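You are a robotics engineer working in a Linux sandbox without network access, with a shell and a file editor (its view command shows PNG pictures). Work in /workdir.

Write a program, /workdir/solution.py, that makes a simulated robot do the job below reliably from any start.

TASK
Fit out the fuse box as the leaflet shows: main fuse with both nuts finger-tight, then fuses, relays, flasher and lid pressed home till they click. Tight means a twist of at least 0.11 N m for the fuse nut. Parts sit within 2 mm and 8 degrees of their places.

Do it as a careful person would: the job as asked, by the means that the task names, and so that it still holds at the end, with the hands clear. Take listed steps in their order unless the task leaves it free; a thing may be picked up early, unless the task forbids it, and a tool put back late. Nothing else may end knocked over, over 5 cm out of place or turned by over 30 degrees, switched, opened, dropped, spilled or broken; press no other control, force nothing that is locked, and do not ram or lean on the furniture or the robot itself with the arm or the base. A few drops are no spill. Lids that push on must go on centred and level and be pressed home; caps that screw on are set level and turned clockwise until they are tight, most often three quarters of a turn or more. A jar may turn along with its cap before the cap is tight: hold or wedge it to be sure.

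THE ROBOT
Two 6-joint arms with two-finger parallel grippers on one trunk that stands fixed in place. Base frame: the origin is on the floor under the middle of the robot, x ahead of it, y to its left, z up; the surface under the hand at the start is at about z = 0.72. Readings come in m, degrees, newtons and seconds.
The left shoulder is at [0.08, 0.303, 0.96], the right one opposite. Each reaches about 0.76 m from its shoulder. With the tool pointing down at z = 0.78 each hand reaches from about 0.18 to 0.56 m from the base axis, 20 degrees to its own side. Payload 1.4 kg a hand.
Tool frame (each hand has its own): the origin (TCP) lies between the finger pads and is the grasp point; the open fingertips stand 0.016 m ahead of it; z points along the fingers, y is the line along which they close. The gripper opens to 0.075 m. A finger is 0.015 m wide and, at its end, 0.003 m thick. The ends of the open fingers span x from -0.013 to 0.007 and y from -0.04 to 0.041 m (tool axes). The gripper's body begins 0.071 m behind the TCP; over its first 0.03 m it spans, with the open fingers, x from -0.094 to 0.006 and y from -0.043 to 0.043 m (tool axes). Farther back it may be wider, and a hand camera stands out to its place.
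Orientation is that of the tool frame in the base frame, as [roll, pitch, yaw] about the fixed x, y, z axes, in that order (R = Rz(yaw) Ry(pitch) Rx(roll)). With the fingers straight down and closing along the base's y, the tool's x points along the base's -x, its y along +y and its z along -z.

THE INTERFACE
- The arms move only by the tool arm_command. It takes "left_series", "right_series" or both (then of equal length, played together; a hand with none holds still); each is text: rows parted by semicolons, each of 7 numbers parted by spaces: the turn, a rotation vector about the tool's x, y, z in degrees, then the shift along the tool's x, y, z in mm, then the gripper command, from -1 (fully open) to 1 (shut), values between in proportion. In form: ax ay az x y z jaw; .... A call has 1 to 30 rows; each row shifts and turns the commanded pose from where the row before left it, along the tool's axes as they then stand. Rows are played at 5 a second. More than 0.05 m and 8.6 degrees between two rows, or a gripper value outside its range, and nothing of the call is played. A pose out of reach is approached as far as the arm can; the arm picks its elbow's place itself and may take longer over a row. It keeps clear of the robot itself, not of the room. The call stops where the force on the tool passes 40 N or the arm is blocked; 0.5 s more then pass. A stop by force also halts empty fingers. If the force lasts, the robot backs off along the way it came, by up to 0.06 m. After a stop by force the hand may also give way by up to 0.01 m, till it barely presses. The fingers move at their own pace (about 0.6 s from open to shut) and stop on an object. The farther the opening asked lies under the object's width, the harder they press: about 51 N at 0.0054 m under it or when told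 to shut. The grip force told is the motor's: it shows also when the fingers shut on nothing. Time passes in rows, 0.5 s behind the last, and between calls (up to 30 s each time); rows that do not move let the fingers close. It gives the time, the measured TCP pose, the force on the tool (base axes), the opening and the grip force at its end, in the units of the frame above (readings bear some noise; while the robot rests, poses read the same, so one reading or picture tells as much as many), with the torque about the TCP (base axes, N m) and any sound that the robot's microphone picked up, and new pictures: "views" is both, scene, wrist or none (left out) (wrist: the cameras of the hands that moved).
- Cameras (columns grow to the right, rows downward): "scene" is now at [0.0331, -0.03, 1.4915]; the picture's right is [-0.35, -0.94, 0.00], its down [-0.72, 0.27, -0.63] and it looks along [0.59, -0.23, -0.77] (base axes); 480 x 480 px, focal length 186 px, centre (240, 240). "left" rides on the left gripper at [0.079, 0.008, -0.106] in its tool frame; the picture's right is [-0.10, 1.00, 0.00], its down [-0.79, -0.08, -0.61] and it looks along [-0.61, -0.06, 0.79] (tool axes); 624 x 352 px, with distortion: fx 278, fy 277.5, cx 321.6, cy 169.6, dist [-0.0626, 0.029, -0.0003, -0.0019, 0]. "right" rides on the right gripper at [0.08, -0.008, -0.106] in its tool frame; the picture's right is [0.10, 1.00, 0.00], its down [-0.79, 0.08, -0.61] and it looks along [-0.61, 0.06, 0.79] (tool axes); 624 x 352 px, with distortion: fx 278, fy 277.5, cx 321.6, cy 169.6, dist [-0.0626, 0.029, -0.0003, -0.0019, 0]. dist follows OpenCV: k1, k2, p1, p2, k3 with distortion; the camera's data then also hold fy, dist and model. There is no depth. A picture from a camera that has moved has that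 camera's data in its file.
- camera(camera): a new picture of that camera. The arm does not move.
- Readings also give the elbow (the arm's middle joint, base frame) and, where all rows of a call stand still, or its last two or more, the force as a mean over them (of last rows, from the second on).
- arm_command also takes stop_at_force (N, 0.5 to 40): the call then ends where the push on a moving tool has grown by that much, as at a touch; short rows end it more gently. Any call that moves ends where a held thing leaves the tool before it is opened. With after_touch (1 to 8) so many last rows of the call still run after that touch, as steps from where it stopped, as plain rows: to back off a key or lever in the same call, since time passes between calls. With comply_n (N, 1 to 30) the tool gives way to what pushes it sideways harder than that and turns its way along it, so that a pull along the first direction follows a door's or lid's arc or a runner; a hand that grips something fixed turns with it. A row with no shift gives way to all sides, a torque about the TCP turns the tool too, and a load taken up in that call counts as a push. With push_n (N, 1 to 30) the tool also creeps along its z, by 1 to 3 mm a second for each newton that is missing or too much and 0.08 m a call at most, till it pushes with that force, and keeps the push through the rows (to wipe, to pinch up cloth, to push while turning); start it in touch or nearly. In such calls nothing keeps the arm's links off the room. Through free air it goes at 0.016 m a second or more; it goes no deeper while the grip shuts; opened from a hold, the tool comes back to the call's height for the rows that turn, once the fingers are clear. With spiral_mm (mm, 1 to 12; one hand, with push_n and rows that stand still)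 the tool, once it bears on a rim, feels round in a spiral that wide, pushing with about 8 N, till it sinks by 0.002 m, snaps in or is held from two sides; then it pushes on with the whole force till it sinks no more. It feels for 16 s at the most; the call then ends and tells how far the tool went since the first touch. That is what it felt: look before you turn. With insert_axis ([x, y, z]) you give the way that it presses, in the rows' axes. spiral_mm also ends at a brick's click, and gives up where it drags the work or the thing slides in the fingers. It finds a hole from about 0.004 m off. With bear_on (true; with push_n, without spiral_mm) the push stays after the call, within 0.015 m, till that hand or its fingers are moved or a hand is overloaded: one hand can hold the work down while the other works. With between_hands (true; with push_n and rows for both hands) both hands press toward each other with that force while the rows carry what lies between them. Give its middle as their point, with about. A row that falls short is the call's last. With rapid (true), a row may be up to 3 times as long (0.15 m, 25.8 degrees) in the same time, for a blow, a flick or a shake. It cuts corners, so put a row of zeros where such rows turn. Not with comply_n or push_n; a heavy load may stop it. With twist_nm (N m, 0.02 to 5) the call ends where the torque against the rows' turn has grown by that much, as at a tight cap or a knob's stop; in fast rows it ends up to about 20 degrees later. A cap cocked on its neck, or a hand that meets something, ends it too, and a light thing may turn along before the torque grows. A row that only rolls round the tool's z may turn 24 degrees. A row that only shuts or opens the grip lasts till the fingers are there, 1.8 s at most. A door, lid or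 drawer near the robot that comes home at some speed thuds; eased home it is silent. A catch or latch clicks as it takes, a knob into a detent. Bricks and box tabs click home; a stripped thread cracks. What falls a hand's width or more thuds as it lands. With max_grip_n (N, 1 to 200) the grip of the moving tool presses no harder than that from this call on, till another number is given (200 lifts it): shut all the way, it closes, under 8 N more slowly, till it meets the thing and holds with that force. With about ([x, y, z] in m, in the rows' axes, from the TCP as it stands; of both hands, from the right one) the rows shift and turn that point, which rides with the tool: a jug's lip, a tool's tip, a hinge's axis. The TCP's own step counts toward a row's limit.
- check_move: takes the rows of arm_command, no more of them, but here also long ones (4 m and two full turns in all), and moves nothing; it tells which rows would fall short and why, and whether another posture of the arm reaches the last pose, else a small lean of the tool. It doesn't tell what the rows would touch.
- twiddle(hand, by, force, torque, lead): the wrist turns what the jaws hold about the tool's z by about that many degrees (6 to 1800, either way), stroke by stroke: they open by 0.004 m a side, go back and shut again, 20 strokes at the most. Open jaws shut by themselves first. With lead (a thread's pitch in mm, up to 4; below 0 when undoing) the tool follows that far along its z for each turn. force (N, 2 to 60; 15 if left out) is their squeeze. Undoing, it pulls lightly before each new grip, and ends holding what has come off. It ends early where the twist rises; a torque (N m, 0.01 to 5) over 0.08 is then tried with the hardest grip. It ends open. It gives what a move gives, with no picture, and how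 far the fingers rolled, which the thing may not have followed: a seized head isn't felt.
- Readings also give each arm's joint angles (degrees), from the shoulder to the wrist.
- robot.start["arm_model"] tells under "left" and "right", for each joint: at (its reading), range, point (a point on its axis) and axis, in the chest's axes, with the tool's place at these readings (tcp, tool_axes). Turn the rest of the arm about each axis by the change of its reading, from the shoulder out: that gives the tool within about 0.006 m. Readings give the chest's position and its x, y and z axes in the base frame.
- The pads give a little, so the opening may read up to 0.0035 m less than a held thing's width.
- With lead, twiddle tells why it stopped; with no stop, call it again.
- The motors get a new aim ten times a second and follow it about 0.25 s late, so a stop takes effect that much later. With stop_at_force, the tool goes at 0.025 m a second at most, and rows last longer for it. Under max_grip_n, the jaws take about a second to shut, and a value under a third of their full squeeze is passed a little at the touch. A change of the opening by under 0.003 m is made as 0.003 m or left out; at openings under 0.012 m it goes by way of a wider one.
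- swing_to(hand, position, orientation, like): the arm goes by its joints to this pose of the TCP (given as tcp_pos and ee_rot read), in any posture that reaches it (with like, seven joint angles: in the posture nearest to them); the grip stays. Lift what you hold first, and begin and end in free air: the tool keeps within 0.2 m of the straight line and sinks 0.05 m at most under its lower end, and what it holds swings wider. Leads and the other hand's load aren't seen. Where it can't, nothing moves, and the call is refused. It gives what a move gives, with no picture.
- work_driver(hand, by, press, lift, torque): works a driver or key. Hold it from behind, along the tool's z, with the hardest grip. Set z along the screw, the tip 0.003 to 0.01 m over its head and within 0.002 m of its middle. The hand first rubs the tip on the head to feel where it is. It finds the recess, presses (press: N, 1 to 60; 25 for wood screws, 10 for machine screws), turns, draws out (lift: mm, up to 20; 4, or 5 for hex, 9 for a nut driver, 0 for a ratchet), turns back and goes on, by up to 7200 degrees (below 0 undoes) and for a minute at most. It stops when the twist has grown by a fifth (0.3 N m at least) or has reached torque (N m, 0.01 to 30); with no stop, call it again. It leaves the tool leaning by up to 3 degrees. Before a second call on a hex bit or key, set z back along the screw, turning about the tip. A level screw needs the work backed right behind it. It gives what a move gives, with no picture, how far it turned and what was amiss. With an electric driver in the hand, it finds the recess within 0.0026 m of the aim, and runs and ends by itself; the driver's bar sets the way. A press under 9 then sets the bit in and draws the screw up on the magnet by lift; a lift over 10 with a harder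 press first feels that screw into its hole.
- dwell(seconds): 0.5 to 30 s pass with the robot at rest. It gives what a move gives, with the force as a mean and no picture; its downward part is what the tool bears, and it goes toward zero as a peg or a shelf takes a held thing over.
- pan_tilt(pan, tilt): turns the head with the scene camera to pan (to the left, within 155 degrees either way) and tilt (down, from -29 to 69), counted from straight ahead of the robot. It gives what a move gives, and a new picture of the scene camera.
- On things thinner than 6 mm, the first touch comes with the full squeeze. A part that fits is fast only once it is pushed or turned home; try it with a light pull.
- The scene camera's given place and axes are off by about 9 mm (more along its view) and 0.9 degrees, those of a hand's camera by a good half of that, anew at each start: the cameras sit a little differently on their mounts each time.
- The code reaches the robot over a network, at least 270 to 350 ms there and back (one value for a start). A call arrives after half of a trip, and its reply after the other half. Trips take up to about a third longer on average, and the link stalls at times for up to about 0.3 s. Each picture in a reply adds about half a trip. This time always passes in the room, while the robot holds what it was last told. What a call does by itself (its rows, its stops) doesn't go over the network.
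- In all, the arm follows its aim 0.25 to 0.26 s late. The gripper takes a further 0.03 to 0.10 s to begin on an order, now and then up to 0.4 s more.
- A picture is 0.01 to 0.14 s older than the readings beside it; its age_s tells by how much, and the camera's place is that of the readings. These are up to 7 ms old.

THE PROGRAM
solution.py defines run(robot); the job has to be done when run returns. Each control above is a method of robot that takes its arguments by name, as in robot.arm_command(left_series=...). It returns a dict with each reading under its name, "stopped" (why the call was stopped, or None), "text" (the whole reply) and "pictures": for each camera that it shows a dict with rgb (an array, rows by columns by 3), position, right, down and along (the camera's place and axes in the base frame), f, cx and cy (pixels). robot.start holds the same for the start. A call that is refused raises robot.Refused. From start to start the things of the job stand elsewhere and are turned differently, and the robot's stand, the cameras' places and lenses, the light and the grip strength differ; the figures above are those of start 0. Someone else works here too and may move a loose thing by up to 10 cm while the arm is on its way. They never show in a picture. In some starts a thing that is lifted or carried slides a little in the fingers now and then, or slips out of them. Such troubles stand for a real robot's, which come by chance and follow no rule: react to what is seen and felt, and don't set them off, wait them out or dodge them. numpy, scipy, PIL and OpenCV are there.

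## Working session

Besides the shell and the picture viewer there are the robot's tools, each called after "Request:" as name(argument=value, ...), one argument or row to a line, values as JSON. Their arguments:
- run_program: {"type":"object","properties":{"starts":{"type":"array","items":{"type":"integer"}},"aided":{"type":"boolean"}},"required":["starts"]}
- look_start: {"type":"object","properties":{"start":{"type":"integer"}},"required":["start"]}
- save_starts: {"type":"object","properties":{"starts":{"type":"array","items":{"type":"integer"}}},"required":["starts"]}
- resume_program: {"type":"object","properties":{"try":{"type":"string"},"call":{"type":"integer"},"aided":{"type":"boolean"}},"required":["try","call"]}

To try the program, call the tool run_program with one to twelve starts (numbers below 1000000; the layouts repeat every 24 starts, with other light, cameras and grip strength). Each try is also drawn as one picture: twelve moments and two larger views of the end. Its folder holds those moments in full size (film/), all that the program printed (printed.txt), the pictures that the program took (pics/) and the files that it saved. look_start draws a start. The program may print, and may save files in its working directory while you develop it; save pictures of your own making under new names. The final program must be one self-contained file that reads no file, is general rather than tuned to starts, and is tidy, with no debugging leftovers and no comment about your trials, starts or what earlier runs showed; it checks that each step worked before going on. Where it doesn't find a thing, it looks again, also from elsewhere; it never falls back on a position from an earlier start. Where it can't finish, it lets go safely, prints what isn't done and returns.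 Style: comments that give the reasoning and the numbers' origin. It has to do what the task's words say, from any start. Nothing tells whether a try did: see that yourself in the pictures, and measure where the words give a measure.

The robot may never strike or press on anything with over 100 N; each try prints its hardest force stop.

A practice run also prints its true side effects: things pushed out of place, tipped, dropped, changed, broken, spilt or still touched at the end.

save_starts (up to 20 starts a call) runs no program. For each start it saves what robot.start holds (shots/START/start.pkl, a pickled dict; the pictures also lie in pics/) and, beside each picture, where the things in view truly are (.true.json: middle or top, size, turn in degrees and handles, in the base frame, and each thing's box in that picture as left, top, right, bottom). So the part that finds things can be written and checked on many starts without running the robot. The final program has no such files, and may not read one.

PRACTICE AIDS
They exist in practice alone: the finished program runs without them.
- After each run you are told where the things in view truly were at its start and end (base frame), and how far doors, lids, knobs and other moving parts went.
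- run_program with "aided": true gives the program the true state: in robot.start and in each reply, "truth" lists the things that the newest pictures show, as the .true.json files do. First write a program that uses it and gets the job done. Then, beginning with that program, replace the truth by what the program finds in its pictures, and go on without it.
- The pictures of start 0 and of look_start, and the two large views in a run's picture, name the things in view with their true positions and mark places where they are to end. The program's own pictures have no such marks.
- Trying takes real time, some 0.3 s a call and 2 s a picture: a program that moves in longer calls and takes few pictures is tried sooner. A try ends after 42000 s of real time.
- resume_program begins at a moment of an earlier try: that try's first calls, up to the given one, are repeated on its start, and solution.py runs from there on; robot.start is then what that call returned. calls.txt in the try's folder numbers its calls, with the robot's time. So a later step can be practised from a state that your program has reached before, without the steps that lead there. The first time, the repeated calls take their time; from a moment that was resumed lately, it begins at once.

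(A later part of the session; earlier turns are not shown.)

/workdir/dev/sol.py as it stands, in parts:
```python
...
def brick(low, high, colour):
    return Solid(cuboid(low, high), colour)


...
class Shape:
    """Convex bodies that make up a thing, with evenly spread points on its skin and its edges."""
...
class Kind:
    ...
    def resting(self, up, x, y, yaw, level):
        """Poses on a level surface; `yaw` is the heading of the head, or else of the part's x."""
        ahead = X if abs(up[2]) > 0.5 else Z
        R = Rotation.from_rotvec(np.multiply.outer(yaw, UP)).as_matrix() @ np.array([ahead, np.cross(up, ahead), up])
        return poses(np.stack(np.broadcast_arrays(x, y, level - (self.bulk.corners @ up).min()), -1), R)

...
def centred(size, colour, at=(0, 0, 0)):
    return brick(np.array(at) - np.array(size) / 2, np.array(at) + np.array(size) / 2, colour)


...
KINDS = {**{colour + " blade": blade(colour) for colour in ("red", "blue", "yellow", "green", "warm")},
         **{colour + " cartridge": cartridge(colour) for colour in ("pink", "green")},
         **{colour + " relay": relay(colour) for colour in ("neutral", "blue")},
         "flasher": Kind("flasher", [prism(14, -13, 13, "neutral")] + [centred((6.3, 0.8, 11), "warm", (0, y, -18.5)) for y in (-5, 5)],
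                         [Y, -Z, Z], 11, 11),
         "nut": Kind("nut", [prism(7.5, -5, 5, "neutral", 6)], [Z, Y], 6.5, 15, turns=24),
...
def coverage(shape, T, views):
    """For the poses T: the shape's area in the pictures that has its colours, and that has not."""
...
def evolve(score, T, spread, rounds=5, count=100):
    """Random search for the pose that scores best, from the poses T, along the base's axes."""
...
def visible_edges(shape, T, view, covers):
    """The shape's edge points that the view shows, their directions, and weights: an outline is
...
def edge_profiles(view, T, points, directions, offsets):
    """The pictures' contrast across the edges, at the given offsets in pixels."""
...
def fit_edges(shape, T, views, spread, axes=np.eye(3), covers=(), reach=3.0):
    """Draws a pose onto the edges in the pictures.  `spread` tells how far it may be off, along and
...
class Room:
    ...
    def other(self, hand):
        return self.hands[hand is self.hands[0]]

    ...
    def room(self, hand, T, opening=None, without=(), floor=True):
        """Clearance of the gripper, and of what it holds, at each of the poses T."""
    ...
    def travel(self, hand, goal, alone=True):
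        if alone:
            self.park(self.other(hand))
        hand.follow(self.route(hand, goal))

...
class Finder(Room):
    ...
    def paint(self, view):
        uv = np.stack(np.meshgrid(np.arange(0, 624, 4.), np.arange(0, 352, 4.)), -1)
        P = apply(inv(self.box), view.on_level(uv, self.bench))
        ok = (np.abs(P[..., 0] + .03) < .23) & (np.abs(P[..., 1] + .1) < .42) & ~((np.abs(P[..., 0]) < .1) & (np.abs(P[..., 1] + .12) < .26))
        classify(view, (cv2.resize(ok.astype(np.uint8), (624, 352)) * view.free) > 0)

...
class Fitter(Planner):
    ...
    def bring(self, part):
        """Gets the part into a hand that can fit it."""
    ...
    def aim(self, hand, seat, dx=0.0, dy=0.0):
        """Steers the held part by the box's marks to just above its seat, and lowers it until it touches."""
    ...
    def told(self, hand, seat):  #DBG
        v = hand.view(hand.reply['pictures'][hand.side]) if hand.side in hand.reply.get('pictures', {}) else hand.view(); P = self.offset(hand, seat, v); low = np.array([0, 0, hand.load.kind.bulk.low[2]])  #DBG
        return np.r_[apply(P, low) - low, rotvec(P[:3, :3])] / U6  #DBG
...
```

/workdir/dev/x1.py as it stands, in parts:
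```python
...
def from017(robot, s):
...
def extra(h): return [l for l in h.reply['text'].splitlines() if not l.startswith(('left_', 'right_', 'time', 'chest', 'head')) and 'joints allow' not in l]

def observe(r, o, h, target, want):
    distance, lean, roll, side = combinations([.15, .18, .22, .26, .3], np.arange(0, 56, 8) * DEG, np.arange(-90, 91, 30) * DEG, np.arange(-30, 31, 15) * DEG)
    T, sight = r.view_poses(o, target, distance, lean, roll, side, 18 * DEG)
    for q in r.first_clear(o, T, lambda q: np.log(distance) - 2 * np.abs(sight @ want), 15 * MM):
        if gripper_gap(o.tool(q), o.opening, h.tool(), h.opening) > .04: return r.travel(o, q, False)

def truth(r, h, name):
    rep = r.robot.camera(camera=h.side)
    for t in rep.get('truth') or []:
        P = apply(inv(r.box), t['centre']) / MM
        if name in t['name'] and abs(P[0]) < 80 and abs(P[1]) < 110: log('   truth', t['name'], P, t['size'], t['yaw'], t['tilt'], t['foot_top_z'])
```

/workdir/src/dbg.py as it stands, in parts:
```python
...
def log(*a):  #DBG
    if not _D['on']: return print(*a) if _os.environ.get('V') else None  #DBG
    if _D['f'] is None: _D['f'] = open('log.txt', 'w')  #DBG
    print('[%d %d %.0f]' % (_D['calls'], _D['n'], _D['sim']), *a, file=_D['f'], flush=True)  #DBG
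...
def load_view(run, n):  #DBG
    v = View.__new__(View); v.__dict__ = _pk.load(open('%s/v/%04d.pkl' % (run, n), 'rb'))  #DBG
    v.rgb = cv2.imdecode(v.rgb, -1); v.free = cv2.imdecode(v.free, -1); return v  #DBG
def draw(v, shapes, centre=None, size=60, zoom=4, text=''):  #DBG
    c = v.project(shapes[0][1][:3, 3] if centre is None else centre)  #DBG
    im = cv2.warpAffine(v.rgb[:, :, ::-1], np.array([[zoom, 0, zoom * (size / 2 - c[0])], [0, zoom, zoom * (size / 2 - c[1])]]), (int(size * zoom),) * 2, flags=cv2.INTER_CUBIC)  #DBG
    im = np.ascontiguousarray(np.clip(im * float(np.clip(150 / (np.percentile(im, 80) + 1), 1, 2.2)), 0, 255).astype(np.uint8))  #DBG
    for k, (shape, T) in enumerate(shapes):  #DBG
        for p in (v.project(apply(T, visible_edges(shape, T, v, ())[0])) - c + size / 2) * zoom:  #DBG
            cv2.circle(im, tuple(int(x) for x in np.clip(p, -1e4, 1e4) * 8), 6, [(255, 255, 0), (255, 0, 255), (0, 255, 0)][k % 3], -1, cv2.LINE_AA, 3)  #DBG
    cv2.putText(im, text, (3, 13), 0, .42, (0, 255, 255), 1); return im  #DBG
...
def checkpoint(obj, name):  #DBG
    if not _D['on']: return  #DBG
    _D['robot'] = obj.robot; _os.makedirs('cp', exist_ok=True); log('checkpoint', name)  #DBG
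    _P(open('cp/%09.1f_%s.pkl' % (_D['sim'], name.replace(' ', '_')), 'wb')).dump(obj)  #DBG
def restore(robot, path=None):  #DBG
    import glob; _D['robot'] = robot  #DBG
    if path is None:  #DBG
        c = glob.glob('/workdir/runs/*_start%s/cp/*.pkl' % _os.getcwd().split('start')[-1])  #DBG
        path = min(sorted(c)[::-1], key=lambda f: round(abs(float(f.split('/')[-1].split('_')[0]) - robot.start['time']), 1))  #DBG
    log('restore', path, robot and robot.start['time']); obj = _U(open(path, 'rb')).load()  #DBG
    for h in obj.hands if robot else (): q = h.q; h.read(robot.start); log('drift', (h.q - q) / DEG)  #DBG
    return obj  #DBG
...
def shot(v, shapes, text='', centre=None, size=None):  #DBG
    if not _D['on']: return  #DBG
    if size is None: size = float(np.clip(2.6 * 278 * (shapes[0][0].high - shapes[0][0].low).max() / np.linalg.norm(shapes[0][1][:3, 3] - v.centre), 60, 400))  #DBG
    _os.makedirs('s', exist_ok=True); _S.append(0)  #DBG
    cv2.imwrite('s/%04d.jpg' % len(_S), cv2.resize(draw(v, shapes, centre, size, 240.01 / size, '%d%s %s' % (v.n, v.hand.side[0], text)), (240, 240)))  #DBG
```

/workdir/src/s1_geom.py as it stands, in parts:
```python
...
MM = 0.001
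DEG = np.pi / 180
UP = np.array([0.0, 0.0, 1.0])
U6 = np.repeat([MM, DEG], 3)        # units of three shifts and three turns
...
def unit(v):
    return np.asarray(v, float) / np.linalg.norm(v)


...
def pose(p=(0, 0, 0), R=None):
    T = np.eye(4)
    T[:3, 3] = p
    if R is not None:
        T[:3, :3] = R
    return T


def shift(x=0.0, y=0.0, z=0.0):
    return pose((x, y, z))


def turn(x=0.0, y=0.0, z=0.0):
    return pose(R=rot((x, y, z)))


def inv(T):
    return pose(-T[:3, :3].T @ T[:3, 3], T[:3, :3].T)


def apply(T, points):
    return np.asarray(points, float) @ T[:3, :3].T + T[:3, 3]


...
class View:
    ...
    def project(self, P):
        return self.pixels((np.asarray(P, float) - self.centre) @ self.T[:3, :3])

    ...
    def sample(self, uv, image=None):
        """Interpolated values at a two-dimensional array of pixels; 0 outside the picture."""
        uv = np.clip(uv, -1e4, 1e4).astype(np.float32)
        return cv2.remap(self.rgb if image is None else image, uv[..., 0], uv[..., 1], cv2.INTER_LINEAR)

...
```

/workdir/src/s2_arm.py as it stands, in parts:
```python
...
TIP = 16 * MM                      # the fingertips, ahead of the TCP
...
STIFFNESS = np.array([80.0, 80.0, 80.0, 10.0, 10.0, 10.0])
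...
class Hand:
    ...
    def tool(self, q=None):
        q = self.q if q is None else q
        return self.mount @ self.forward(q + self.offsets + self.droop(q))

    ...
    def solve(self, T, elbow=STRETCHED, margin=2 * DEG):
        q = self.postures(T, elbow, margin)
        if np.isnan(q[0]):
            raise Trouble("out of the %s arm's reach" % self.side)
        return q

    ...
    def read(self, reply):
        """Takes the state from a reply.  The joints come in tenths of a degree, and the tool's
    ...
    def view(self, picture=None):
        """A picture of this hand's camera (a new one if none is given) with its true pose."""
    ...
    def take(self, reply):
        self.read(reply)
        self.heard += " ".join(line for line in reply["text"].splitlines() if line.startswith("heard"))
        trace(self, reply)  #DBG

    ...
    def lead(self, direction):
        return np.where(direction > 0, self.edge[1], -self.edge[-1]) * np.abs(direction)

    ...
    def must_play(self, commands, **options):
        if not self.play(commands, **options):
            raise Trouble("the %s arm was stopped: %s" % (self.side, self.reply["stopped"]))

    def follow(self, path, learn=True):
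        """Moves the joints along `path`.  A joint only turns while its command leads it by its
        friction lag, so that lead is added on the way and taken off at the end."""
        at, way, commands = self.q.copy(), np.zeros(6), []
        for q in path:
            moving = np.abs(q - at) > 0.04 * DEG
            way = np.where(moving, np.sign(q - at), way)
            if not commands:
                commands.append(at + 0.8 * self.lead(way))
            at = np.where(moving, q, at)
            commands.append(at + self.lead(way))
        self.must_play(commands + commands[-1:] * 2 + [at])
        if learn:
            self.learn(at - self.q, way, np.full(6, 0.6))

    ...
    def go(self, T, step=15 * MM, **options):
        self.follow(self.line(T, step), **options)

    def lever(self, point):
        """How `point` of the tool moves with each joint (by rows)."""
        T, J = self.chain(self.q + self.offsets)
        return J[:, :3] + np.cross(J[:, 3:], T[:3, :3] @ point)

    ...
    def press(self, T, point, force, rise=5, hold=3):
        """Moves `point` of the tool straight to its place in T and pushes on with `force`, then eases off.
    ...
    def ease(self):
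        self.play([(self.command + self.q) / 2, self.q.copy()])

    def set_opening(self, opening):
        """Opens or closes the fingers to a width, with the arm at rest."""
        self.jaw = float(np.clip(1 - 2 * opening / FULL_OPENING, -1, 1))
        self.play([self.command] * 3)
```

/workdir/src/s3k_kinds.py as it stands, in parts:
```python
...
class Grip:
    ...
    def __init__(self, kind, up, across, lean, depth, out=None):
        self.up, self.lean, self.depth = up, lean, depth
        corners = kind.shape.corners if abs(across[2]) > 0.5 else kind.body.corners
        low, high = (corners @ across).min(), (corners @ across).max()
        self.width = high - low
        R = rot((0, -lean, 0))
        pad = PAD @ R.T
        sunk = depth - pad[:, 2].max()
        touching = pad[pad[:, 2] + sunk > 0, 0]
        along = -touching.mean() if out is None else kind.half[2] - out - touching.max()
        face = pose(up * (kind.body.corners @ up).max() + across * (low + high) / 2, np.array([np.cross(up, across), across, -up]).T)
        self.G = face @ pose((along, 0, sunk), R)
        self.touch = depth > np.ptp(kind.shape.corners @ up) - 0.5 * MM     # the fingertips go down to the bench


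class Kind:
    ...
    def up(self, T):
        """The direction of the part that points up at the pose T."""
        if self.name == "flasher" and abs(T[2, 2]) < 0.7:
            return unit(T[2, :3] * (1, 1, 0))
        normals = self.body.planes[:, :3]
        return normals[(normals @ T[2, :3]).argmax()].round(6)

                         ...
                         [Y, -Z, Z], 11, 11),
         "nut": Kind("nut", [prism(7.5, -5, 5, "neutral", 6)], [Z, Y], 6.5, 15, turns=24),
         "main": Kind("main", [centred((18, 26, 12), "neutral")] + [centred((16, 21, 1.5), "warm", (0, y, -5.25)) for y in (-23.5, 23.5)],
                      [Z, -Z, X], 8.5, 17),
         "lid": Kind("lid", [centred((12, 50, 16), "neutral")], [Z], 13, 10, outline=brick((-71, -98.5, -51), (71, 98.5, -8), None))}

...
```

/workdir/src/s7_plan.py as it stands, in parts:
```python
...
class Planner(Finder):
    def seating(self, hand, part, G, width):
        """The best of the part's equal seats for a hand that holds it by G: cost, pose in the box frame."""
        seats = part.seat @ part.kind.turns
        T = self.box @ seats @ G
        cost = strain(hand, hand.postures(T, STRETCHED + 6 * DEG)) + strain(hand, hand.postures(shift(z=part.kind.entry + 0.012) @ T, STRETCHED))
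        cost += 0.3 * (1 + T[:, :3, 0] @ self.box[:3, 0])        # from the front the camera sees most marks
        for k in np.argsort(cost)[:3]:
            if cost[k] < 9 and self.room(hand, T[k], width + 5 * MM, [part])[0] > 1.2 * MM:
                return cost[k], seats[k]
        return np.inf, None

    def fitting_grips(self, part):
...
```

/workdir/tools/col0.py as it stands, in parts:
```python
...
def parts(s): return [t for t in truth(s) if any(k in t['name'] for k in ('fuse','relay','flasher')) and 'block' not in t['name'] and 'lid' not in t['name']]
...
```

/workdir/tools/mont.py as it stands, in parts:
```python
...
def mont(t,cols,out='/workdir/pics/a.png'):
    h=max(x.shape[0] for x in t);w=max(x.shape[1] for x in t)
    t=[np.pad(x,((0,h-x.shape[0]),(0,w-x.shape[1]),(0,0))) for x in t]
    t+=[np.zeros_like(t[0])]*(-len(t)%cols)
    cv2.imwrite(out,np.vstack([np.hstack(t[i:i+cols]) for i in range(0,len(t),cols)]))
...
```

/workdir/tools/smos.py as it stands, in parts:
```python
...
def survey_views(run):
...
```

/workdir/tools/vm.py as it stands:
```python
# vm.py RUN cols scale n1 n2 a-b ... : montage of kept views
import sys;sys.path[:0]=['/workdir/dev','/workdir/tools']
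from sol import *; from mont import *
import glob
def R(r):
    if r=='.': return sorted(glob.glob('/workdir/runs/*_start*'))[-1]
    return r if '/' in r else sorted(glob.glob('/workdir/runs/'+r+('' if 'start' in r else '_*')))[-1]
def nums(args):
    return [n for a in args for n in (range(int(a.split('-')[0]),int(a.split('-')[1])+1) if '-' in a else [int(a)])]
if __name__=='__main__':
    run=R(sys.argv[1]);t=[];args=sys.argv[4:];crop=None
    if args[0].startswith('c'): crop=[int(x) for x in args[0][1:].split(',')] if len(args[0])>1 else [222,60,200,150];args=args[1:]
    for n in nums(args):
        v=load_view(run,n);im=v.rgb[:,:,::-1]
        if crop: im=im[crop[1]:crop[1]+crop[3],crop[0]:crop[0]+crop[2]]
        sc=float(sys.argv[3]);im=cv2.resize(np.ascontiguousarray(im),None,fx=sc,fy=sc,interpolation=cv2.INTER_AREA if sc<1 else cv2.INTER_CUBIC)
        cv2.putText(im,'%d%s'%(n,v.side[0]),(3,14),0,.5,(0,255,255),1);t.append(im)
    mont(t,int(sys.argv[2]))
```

```bash
cd /workdir; python3 - <<'E'
s=open('src/s7_plan.py').read()
s=s.replace('''        for k in np.argsort(cost)[:3]:
            if cost[k] < 9 and self.room(hand, T[k], width + 5 * MM, [part])[0] > 1.2 * MM:
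                return cost[k], seats[k]
        return np.inf, None
''','''        for k in np.argsort(cost)[:(cost < 9).sum()]:
            if self.room(hand, T[k], width + 4 * MM, [part])[0] > 1.0 * MM:
                return cost[k], seats[k]
        return np.inf, None
''')
open('src/s7_plan.py','w').write(s)
E
cat > dev/e9.py <<'E'

def watch(r, h, p, text=''):
    o = r.other(h); shot(o.view(), [(p.kind.bulk, h.tool() @ h.grip if h.load else r.box @ p.seat)], text)
    shot(h.view(), [(p.kind.bulk, h.tool() @ h.grip if h.load else r.box @ p.seat)], text)

def run(robot):
    r = from017(robot, 3)
    for p in r.parts[:2]:
        h = r.bring(p); o = r.other(h)
        checkpoint(r, 'held ' + p.name)
        seat = r.seating(h, p, inv(h.grip), h.opening)[1]; point = apply(h.grip, (0, 0, p.kind.bulk.low[2]))
        r.travel(h, h.solve(shift(z=p.kind.entry + .015) @ r.box @ seat @ inv(h.grip)))
        observe(r, o, h, apply(r.box @ seat, (0, 0, 0)), unit(r.box[:3, 0] - .8 * r.box[:3, 1]))
        r.seat = seat; checkpoint(r, 'above ' + p.name); watch(r, h, p)
        r.aim(h, seat); watch(r, h, p, 'dip'); truth(r, h, 'fuse')
        for F in (4, 4, 4):
            h.press(shift(z=-.006 if p is r.parts[0] else -.002) @ h.tool(), point, -F * UP); log('F', F, r.told(h, seat), h.force, extra(h)); h.ease(); watch(r, h, p, 'press')
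        truth(r, h, 'fuse')
        if p is r.parts[0]:
            h.set_opening(h.opening + 6 * MM); h.load = None; p.fitted = True; p.T = r.box @ seat
            h.go(shift(z=.035) @ h.tool()); watch(r, h, p, 'done'); truth(r, h, 'fuse')
        else:
            checkpoint(r, 'on stud')
            for k in range(3):
                h.take(robot.twiddle(hand=h.side, by=360, lead=1.25, torque=0.13)); log('twiddle', h.reply['stopped'], extra(h), h.q / DEG, h.opening); watch(r, h, p, 'tw'); truth(r, h, 'nut')
E
tools/build dev/x1.py dev/e9.py;  OMP_NUM_THREADS=1 python3 /tmp/p.py | head -4
```

```text
main fuse [0.27 0.26] 32 [('0.3', 'r', [1.0, 0.0, 0.0], 0), ('0.3', 'r', [-1.0, 0.0, 0.0], 0)] direct ('right', 30, np.float64(0.034)) 0.12 0.14
left nut [0.35 0.01] 54 [('0.3', 'r', [0.0, 1.0, 0.0], 0), ('0.3', 'r', [-0.9, -0.5, 0.0], 0)] direct ('right', 0, np.float64(0.02899038105676658)) 1.50 1.70
right nut [ 0.26 -0.08] 60 [('0.5', 'r', [0.0, -1.0, 0.0], 0), ('0.5', 'r', [0.9, -0.5, 0.0], 0)] direct ('right', 0, np.float64(0.02899038105676658)) 1.54 1.82
30 A cartridge [ 0.5  -0.44] 36 [('0.4', 'l', [0.0, 1.0, 0.0], 10), ('0.4', 'l', [0.0, -1.0, 0.0], 10)] direct ('right', 12, np.float64(0.024)) 0.12 0.14
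```

Request:
resume_program(
  try="017_start3",
  call=154,
  aided=true,
)

```text
start 3: the program ran to its end; ended at 649 s after 120 calls; force stops 0; side effects: fb nut0 is still touched; picture: runs/024_start3/film.png
truly, at the start (base frame, m): main fuse middle [0.268, 0.255, 0.726], turned -102.0 degrees; ten amp fuse middle [0.617, -0.233, 0.722], turned -136.0 degrees; fifteen amp fuse middle [0.625, -0.338, 0.722], turned 114.0 degrees; twenty amp fuse middle [0.619, -0.176, 0.722], turned -163.0 degrees; ten amp fuse middle [0.451, -0.165, 0.726], turned 90.0 degrees; thirty amp fuse middle [0.36, -0.146, 0.722], turned -64.0 degrees; fifteen amp fuse middle [0.297, -0.241, 0.722], turned -12.0 degrees; five amp fuse middle [0.623, -0.122, 0.722], turned -152.0 degrees; twenty amp fuse middle [0.281, -0.309, 0.722], turned -39.0 degrees; horn relay middle [0.353, -0.421, 0.734], turned -37.0 degrees; fan relay middle [0.613, 0.019, 0.734], turned 42.0 degrees; pump relay middle [0.609, -0.049, 0.734], turned 36.0 degrees; flasher unit middle [0.304, -0.076, 0.734], turned -170.0 degrees; cartridge fuse middle [0.5, -0.442, 0.726], turned 111.0 degrees; cartridge fuse middle [0.651, -0.425, 0.726], turned -102.0 degrees; fuse nut middle [0.347, 0.01, 0.725], turned -167.0 degrees
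truly, at the end (base frame, m): main fuse middle [0.444, -0.122, 0.754], turned -102.0 degrees; ten amp fuse middle [0.617, -0.233, 0.722], turned -136.0 degrees; fifteen amp fuse middle [0.625, -0.338, 0.722], turned 114.0 degrees; twenty amp fuse middle [0.619, -0.176, 0.722], turned -163.0 degrees; thirty amp fuse middle [0.36, -0.146, 0.722], turned -64.0 degrees; fifteen amp fuse middle [0.297, -0.241, 0.722], turned -12.0 degrees; five amp fuse middle [0.623, -0.122, 0.722], turned -152.0 degrees; twenty amp fuse middle [0.281, -0.309, 0.722], turned -39.0 degrees; fan relay middle [0.613, 0.019, 0.734], turned 42.0 degrees; pump relay middle [0.609, -0.049, 0.734], turned 36.0 degrees; flasher unit middle [0.304, -0.076, 0.734], turned -170.0 degrees; cartridge fuse middle [0.5, -0.442, 0.726], turned 111.0 degrees; cartridge fuse middle [0.651, -0.425, 0.726], turned -102.0 degrees; fuse nut middle [0.414, -0.079, 0.753], turned 155.0 degrees; fuse nut middle [0.257, -0.081, 0.725], turned -115.0 degrees; fuse box lid middle [0.527, 0.196, 0.749], turned 75.0 degrees
```

```bash
cd /workdir; cat runs/024_start3/log.txt | cut -c1-300; tools/shots 024
```

```text
[2 0 302] PICK main fuse right [0. 0. 1.] [-1.  0.  0.] 30 0 0.0085 0.034
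[5 1 312] locate main fuse [ 1.59  2.92 -1.19] -0.2 0.79 1.43
[10 1 320] settled 4 [ 0.67  0.09 -0.08]
[11 2 321] locate main fuse [-2.17  1.27  0.29] 0.0 0.82 1.47
[20 2 334] settled 9 [-0.16 -0.51 -0.36]
[21 2 336] shut right 0.0172 0.018000000000000002
[23 3 339] in hand main fuse [ 1.78 -0.15 15.76] change [-0.74 -0.15  0.45] [-0.18  1.43 -0.36] 1.46
[23 3 339] checkpoint held main fuse
[25 3 351] checkpoint above main fuse
[35 14 369] settled 8 [-0.37  0.11 -0.22]
[35 15 369] aimed [ 1.15  0.27 19.22 -0.19  0.13  0.08]
[36 16 371] dipped [-0.17 -0.28 15.78 -0.35  0.63  0.16] [ 1.4 -0.2  1.3]
[36 18 371]    truth main fuse [  1.4  -48.41  25.69] [0.068, 0.018, 0.012] -95.0 2 [0.767, 0.781]
[37 19 376] F 4 [-0.   -0.14 15.69 -0.37  0.66  0.18] [-0.84 -0.88  7.78] []
[39 22 382] F 4 [ 0.26 -0.07 15.74 -0.36  0.57  0.17] [-0.46 -0.94  8.56] []
[41 25 388] F 4 [ 0.5   0.07 15.78 -0.33  0.43  0.16] [-0.32 -0.77  8.04] []
[42 27 389]    truth main fuse [  2.32 -47.33  25.69] [0.068, 0.018, 0.012] -95.0 2 [0.767, 0.781]
[44 29 395]    truth main fuse [  2.39 -48.33  24.69] [0.068, 0.018, 0.012] -95.0 0 [0.767, 0.779]
[44 29 395] PICK left nut right [0. 0. 1.] [-0.87 -0.5   0.  ] 0 0 0.006500000000000001 0.02899038105676658
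[48 30 414] locate left nut [-3.51  2.84 -0.24] 19.6 0.69 1.06
[49 30 417] settled 0 [-0.45 -0.33  0.96]
[50 31 418] locate left nut [ 1.53 -0.47  0.18] 6.7 0.84 1.16
[54 31 424] settled 4 [0.28 0.28 0.56]
[55 31 426] shut right 0.0137 0.01299038105676658
[57 32 429] in hand left nut [-2.25 -0.11 13.89] change [ 0.04 -0.11 -0.  ] [-0.04  0.77  0.04] 1.34
[57 32 429] checkpoint held left nut
[59 32 442] checkpoint above left nut
[68 42 458] settled 7 [0.07 0.32 0.01]
[68 43 458] aimed [ 0.42  0.42 16.99  0.05 -0.08  0.48]
[69 44 460] dipped [ 0.44  0.2  16.56 -0.06  0.    0.43] [-0.2 -0.5  2.6]
[69 46 460]    truth main fuse [  2.39 -48.33  24.69] [0.068, 0.018, 0.012] -95.0 0 [0.767, 0.779]
[69 46 460]    truth fuse nut [  2.14 -19.26  25.69] [0.015, 0.013, 0.01] -60.0 1 [0.769, 0.779]
[70 47 465] F 4 [ 0.47  0.27 16.34 -0.13  0.14  0.46] [-0.05  0.22  6.67] []
[72 50 470] F 4 [ 0.48  0.26 16.38 -0.11  0.09  0.45] [-1.36 -1.08  6.8 ] []
[74 53 476] F 4 [ 0.5   0.29 16.35 -0.11  0.09  0.46] [-0.37 -0.3   6.81] []
[75 55 478]    truth main fuse [  2.39 -48.33  24.69] [0.068, 0.018, 0.012] -95.0 0 [0.767, 0.779]
[75 55 478]    truth fuse nut [  2.14 -19.26  25.69] [0.015, 0.013, 0.01] -60.0 0 [0.769, 0.779]
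[75 55 478] checkpoint on stud
[76 55 513] twiddle the arm has no room for the strokes ['fingers rolled: 153.0', 'strokes: 5', 'stopped: the arm has no room for the strokes'] [ 25.06  47.99  87.    43.    89.17 109.8 ] 0.0125
[76 57 513]    truth fuse nut [-22.09 -30.18   5.69] [0.015, 0.013, 0.01] 156.0 9 [0.748, 0.761]
[77 57 584] twiddle None ['fingers rolled: 2.0', 'strokes: 2'] [ 26.68  38.9  103.8   31.89  90.13 116.78] 0.0749
[77 59 584]    truth fuse nut [-60.89 -34.2    4.69] [0.015, 0.013, 0.01] 152.0 0 [0.748, 0.758]
[78 59 647] twiddle the grip shut on nothing ['fingers rolled: 0.0', 'strokes: 0', 'stopped: the grip shut on nothing'] [ 27.56  38.59 105.41  28.91  91.13 115.3 ] 0.023
[78 61 647]    truth fuse nut [-60.89 -34.2    4.69] [0.015, 0.013, 0.01] 155.0 2 [0.748, 0.759]
34
```

View /workdir/pics/a.png

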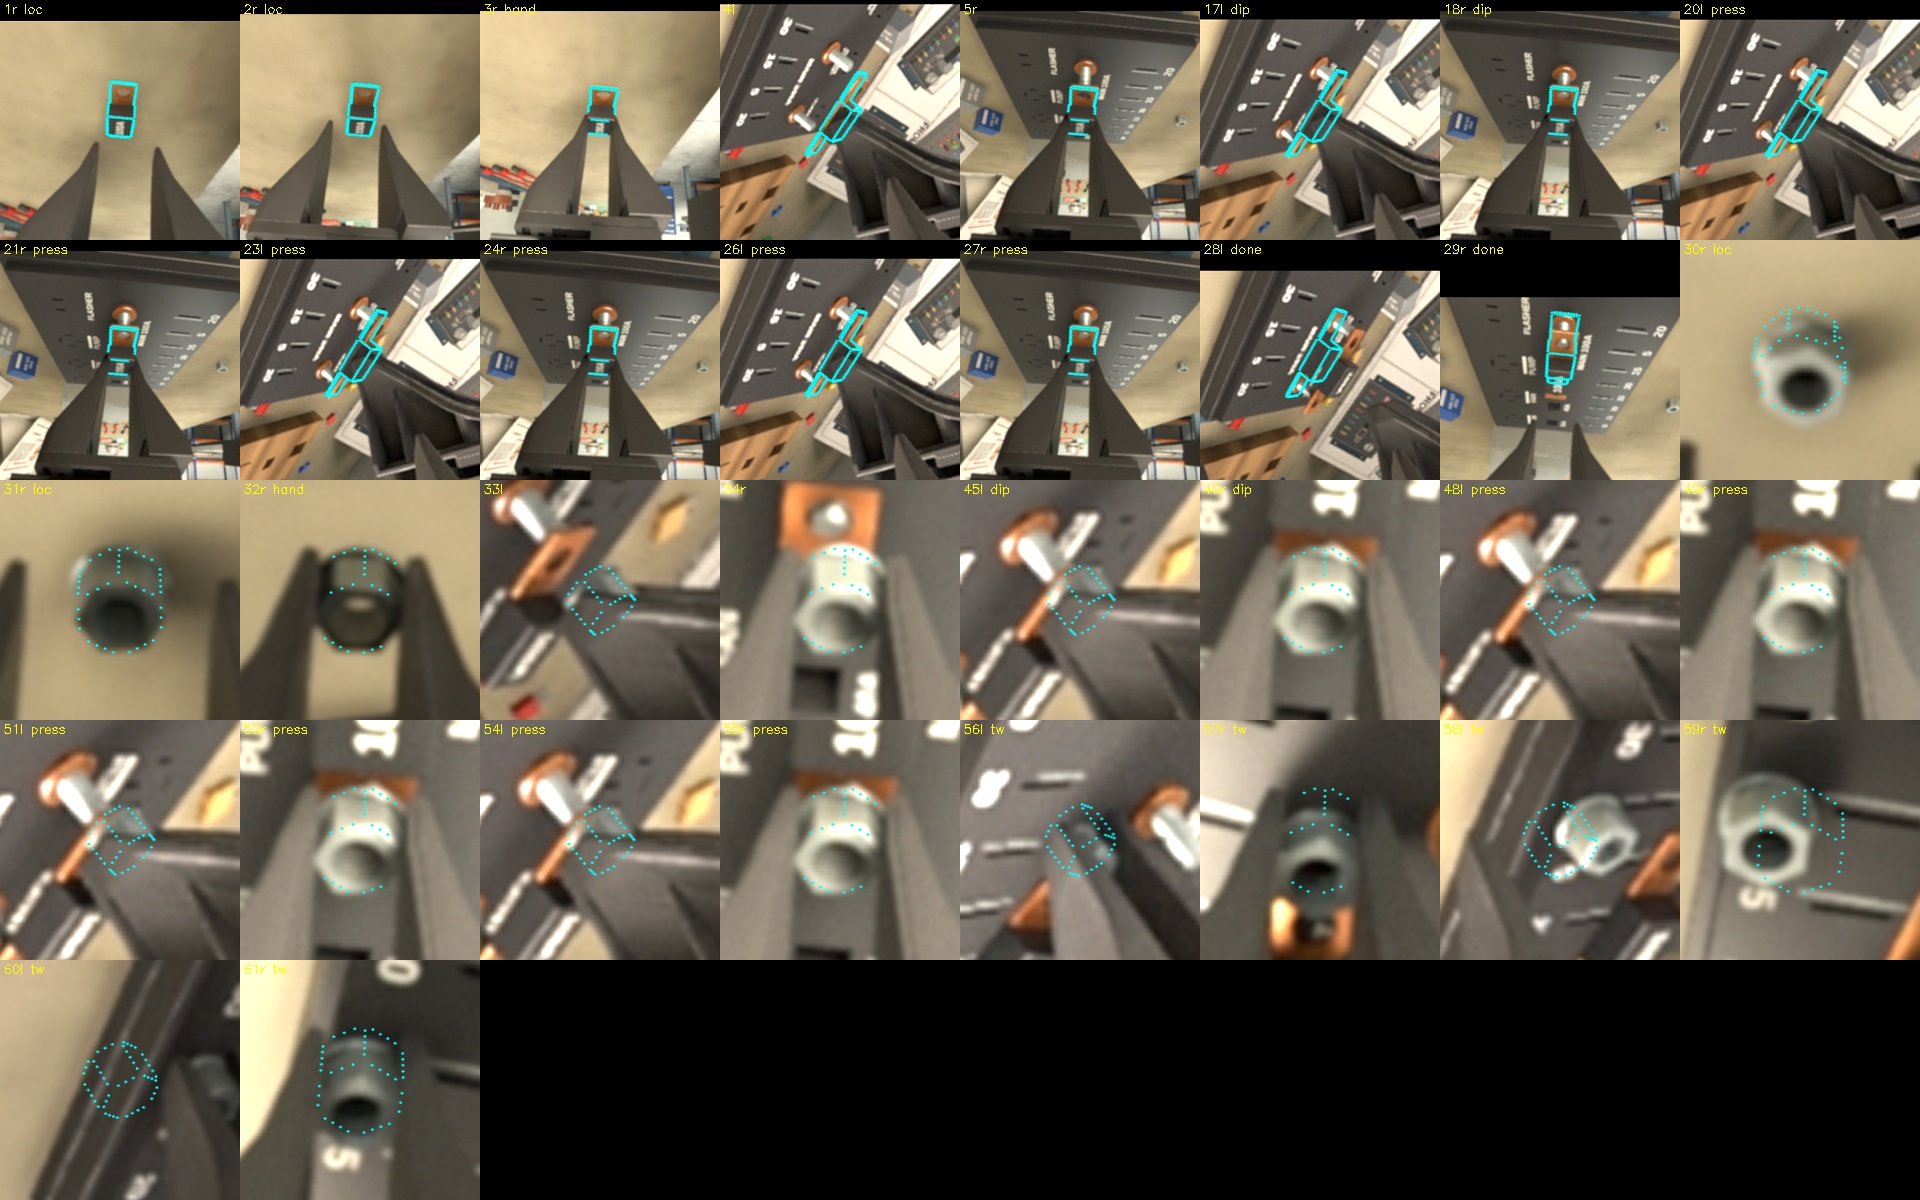

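```bash
cd /workdir; cat > /tmp/l.py <<'E'
import sys;sys.path[:0]=['/workdir/dev','/workdir/tools']
from smos import *
run=R('024');t=[]
for n,c,s in ((1,(312,130),130),(2,(312,150),130),(3,(312,150),130),(29,(312,100),150),(28,(312,130),150),(4,(312,130),150)):
    v=load_view(run,n);im=cv2.warpAffine(v.rgb[:,:,::-1],np.array([[600/s,0,300-600/s*c[0]],[0,600/s,300-600/s*c[1]]]),(600,600),flags=cv2.INTER_CUBIC);t.append(im)
mont(t,3)
E
OMP_NUM_THREADS=1 python3 /tmp/l.py
```

```text
(no output)
```

View /workdir/pics/a.png

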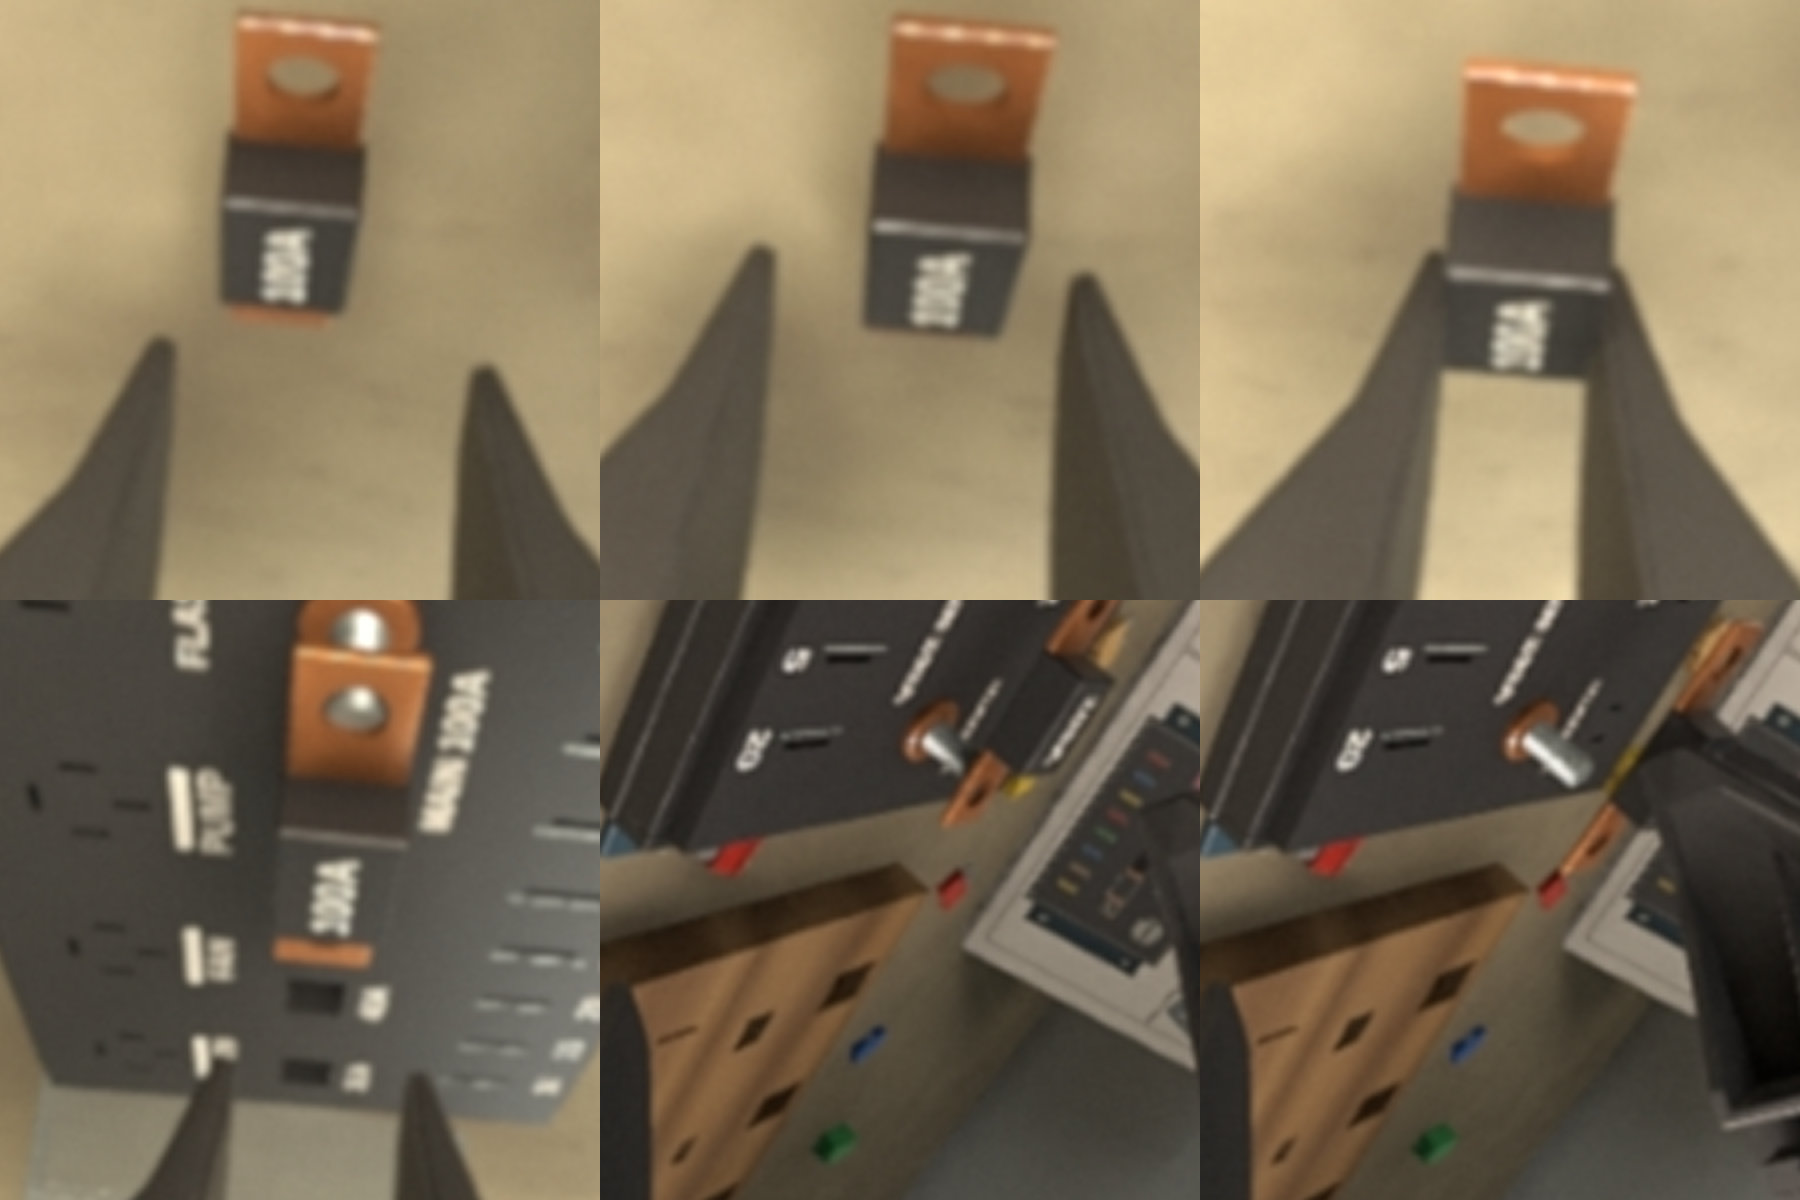

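```bash
cd /workdir; cat > tools/dims.py <<'E'
import sys;sys.path[:0]=['/workdir/dev','/workdir/tools']
from smos import *
from scipy.optimize import minimize
def contrast(shape,T,v,covers=()):
    p,d,w=visible_edges(shape,T,v,covers)
    if not len(p): return 0
    return np.average(np.minimum(edge_profiles(v,T,p,d,np.zeros(1))[2][:,0],4),weights=w)
def fitdims(make,x0,VT,step,spread=np.array([2,2,2,.5,.5,2])*U6,rounds=3):
    x=np.array(x0,float);VT=list(VT)
    for it in range(rounds):
        VT=[(v,fit_edges(make(x),T,[v],spread)[0]) for v,T in VT]
        for k in range(len(x)):
            c=[]
            for s in np.arange(-3,4)*step[k]/(1+it):
                y=x.copy();y[k]+=s;S=make(y)
                c.append((np.mean([contrast(S,fit_edges(S,T,[v],spread,reach=1.5)[0],v) for v,T in VT]),y[k]))
            x[k]=max(c)[1]
        print(x,max(c)[0])
    return x,VT
E
cat > /tmp/l.py <<'E'
import sys;sys.path[:0]=['/workdir/dev','/workdir/tools']
from dims import *
run=R('024');r=restore(None,sorted(glob.glob(run+'/cp/*held_main*'))[0]) if 0 else None
k=KINDS['main']
def make(x): return Shape(centred((18,x[0],12),'neutral'),*[brick((-x[1]/2,min(s*x[0]/2,s*34),x[2]),(x[1]/2,max(s*x[0]/2,s*34),x[2]+x[3]),'warm') for s in(1,-1)])
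T0=k.resting(Z,.268,.255,-12*DEG,.72);T1=k.resting(Z,.4745,-.0985,-5*DEG,.767)
VT=[(load_view(run,n),T) for n,T in((1,T0),(2,T0),(29,T1),(28,T1))]
V,box,H=survey_views(R('017_start3'))
VT+=[(v,T0) for v in V if v.sample(v.project(apply(T0,k.shape.corners))[None],v.free).min()>0]
for v,T in VT: Finder.paint(type('o',(),dict(box=box,bench=.72)),v)
VT=[(v,evolve(lambda T: np.subtract(*coverage(k.shape,T,[v])),T[None],np.array([3,3,0,0,0,1])*U6)[0] if v.n not in(28,29) else T) for v,T in VT]
x,VT=fitdims(make,[26,16,-6,1.5],VT,[1,.4,.4,.4])
mont([draw(v,[(make(x),T)],None,150,3,str(v.n)) for v,T in VT],4)
E
tools/build; OMP_NUM_THREADS=1 python3 /tmp/l.py
```

```text
[25.  16.4 -6.   1.5] 1.9331572880680643
[25.5 16.4 -6.2  1.7] 1.9523138709042331
[25.5  16.4  -6.33  1.83] 1.958992049014983
```

View /workdir/pics/a.png

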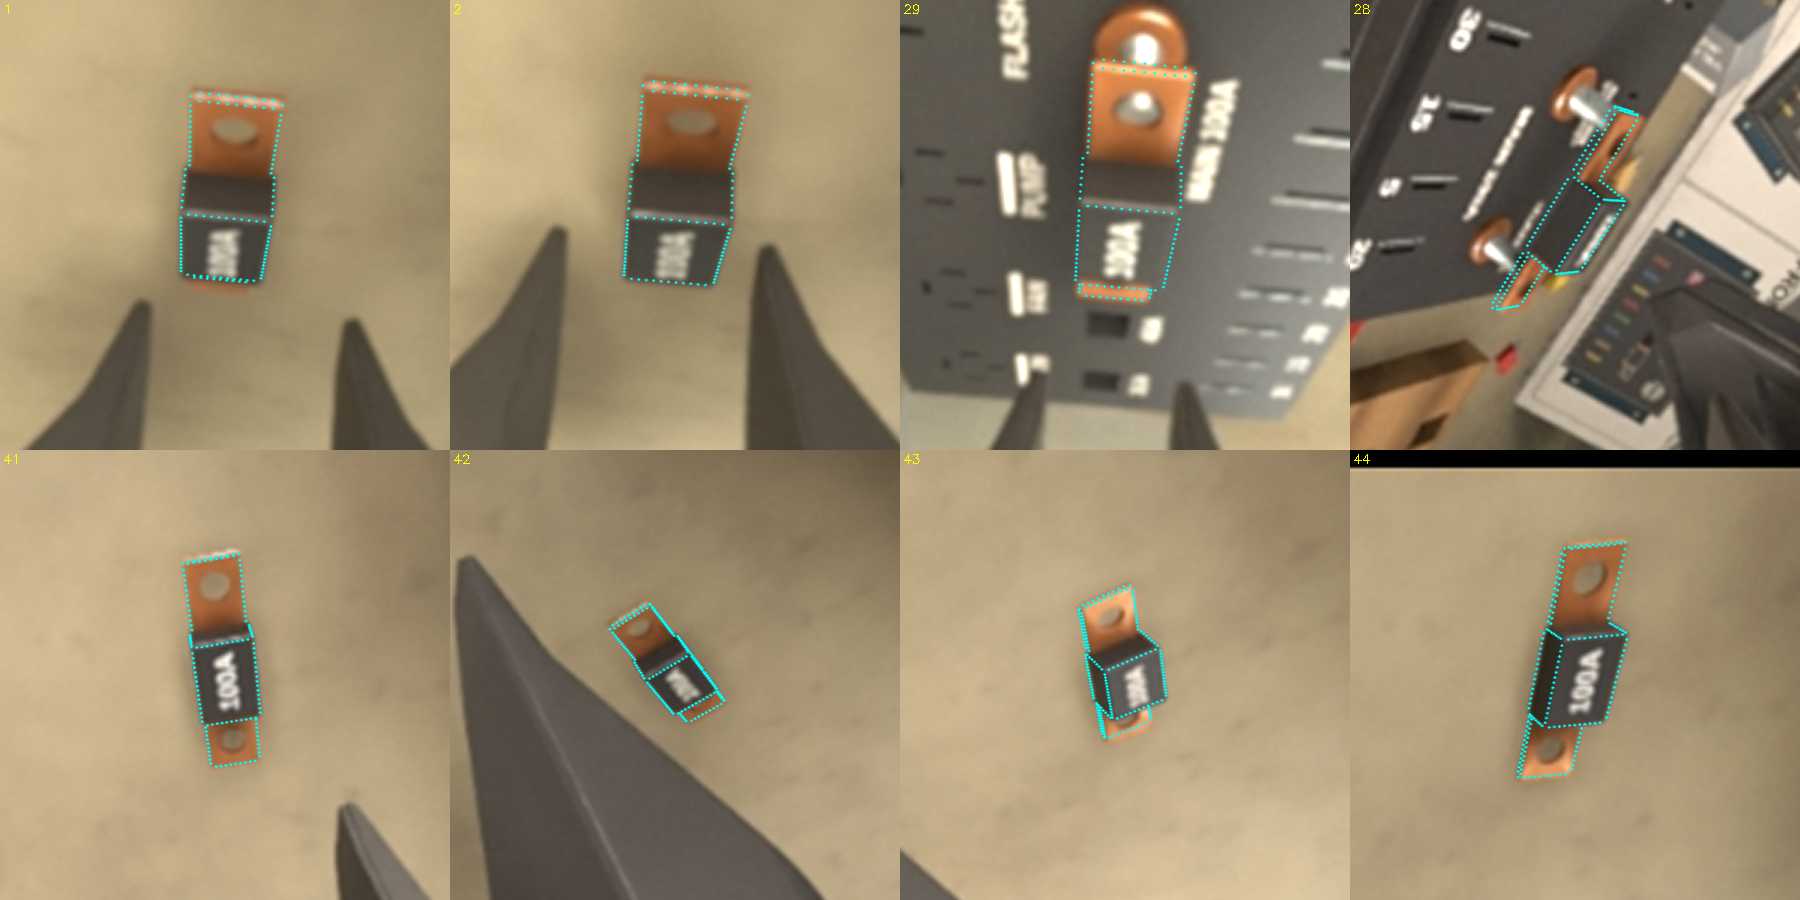

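```bash
cd /workdir; python3 - <<'E'
s=open('src/s3k_kinds.py').read()
s=s.replace('''        self.up, self.lean, self.depth = up, lean, depth
''','''        self.touch = depth > np.ptp(kind.body.corners @ up) - 0.5 * MM      # the fingertips go down to the bench
        if kind.name == "main" and up[2] > 0.5 and abs(across[1]) > 0.5:
            depth = min(depth, 10.5 * MM)                                    # or to the main fuse's tabs
        self.up, self.lean, self.depth = up, lean, depth
''').replace('''        self.touch = depth > np.ptp(kind.shape.corners @ up) - 0.5 * MM     # the fingertips go down to the bench
''','')
s=s.replace("[Z, Y], 6.5, 15, turns=24","[Z, Y], 10, 15.5, turns=24").replace("[Z, -Z, X], 8.5, 17","[Z, -Z, X], 12, 17").replace("[Z], 13, 10,","[Z], 16, 10,")
open('src/s3k_kinds.py','w').write(s)
s=open('src/s7_plan.py').read()
s=s.replace('''        seats = part.seat @ part.kind.turns
''','''        seats = part.seat @ part.kind.turns
        lift = shift(z=part.kind.entry * (part.kind.name == "nut"))      # a nut is gripped anew as it goes down
''').replace("self.room(hand, T[k], width + 4 * MM","self.room(hand, lift @ T[k], width + 4 * MM")
open('src/s7_plan.py','w').write(s)
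s=open('src/s2_arm.py').read()
s=s.replace("def follow(self, path, learn=True):","def follow(self, path, learn=True, push=0.0, **options):")
s=s.replace('''            commands.append(at + self.lead(way))
        self.must_play(commands + commands[-1:] * 2 + [at])''','''            commands.append(at + self.lead(way) - push * self.lever((0, 0, TIP))[:, 2] / STIFFNESS)
        self.must_play(commands + commands[-1:] * 2 + [at], **options)''')
open('src/s2_arm.py','w').write(s)
E
cat > dev/e9.py <<'E'

def watch(r, h, p, text=''):
    o = r.other(h); shot(o.view(), [(p.kind.bulk, h.tool() @ h.grip if h.load else r.box @ p.seat)], text)
    shot(h.view(), [(p.kind.bulk, h.tool() @ h.grip if h.load else r.box @ p.seat)], text)

def run(robot):
    r = from017(robot, 3)
    for p in r.parts[:2]:
        h = r.bring(p); o = r.other(h)
        checkpoint(r, 'held ' + p.name)
        seat = r.seating(h, p, inv(h.grip), h.opening)[1]; point = apply(h.grip, (0, 0, p.kind.bulk.low[2]))
        r.travel(h, h.solve(shift(z=p.kind.entry + .015) @ r.box @ seat @ inv(h.grip)))
        observe(r, o, h, apply(r.box @ seat, (0, 0, 0)), unit(r.box[:3, 0] - .8 * r.box[:3, 1]))
        r.seat = seat; checkpoint(r, 'above ' + p.name); watch(r, h, p)
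        for k in range(4):
            r.aim(h, seat); truth(r, h, 'fuse')
            h.press(shift(z=-.004 if p is r.parts[0] else -.002) @ h.tool(), point, -3 * UP); x = r.told(h, seat); log('F', x, h.force, extra(h)); h.ease(); watch(r, h, p, 'press')
            if x[2] < 14 or p is r.parts[1]: break
            ray = h.grip[:3, 3] - h.eye[:3, 3]; h.grip[:3, 3] += ray * (17 - x[2]) * MM / (h.tool()[2, :3] @ ray); log('ray', h.grip[:3, 3] / MM)
        if p is r.parts[0]:
            for k in range(3):
                x = r.told(h, seat); h.press(shift(z=-max(0, min(x[2], 8)) * MM) @ h.tool(), point, -3 * UP); log('F', r.told(h, seat), h.force, extra(h)); h.ease()
            truth(r, h, 'fuse')
            h.set_opening(h.opening + 6 * MM); h.load = None; p.fitted = True; p.T = r.box @ seat
            h.go(shift(z=.035) @ h.tool()); watch(r, h, p, 'done'); truth(r, h, 'fuse')
        else:
            checkpoint(r, 'on stud')
            for k in range(4):
                P = h.tool() @ h.grip; A = pose(P[:3, 3])
                h.follow([h.solve(A @ turn(z=-a * DEG) @ inv(A) @ h.tool()) for a in np.arange(4, 21, 4)], False, 3.)
                log('turn', r.told(h, seat), h.force, h.moment, extra(h), h.q / DEG); watch(r, h, p, 'tw'); truth(r, h, 'nut')
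E
tools/build dev/x1.py dev/e9.py;  OMP_NUM_THREADS=1 python3 /tmp/p.py | head -4
```

```text
main fuse [0.27 0.26] 32 [('0.3', 'r', [1.0, 0.0, 0.0], 0), ('0.3', 'r', [-1.0, 0.0, 0.0], 0)] direct ('right', 30, np.float64(0.034)) 0.13 0.15
left nut [0.35 0.01] 72 [('0.0', 'r', [0.0, -1.0, 0.0], 0), ('0.0', 'r', [0.9, -0.5, 0.0], 0)] direct ('right', 0, np.float64(0.02899038105676658)) 0.24 0.50
right nut [ 0.26 -0.08] 54 [('0.0', 'r', [0.0, 1.0, 0.0], 0), ('0.0', 'r', [0.0, -1.0, 0.0], 0)] direct ('right', 0, np.float64(0.02899038105676658)) 0.20 0.48
30 A cartridge [ 0.5  -0.44] 36 [('0.4', 'l', [0.0, 1.0, 0.0], 10), ('0.4', 'l', [0.0, -1.0, 0.0], 10)] direct ('right', 12, np.float64(0.024)) 0.12 0.14
```

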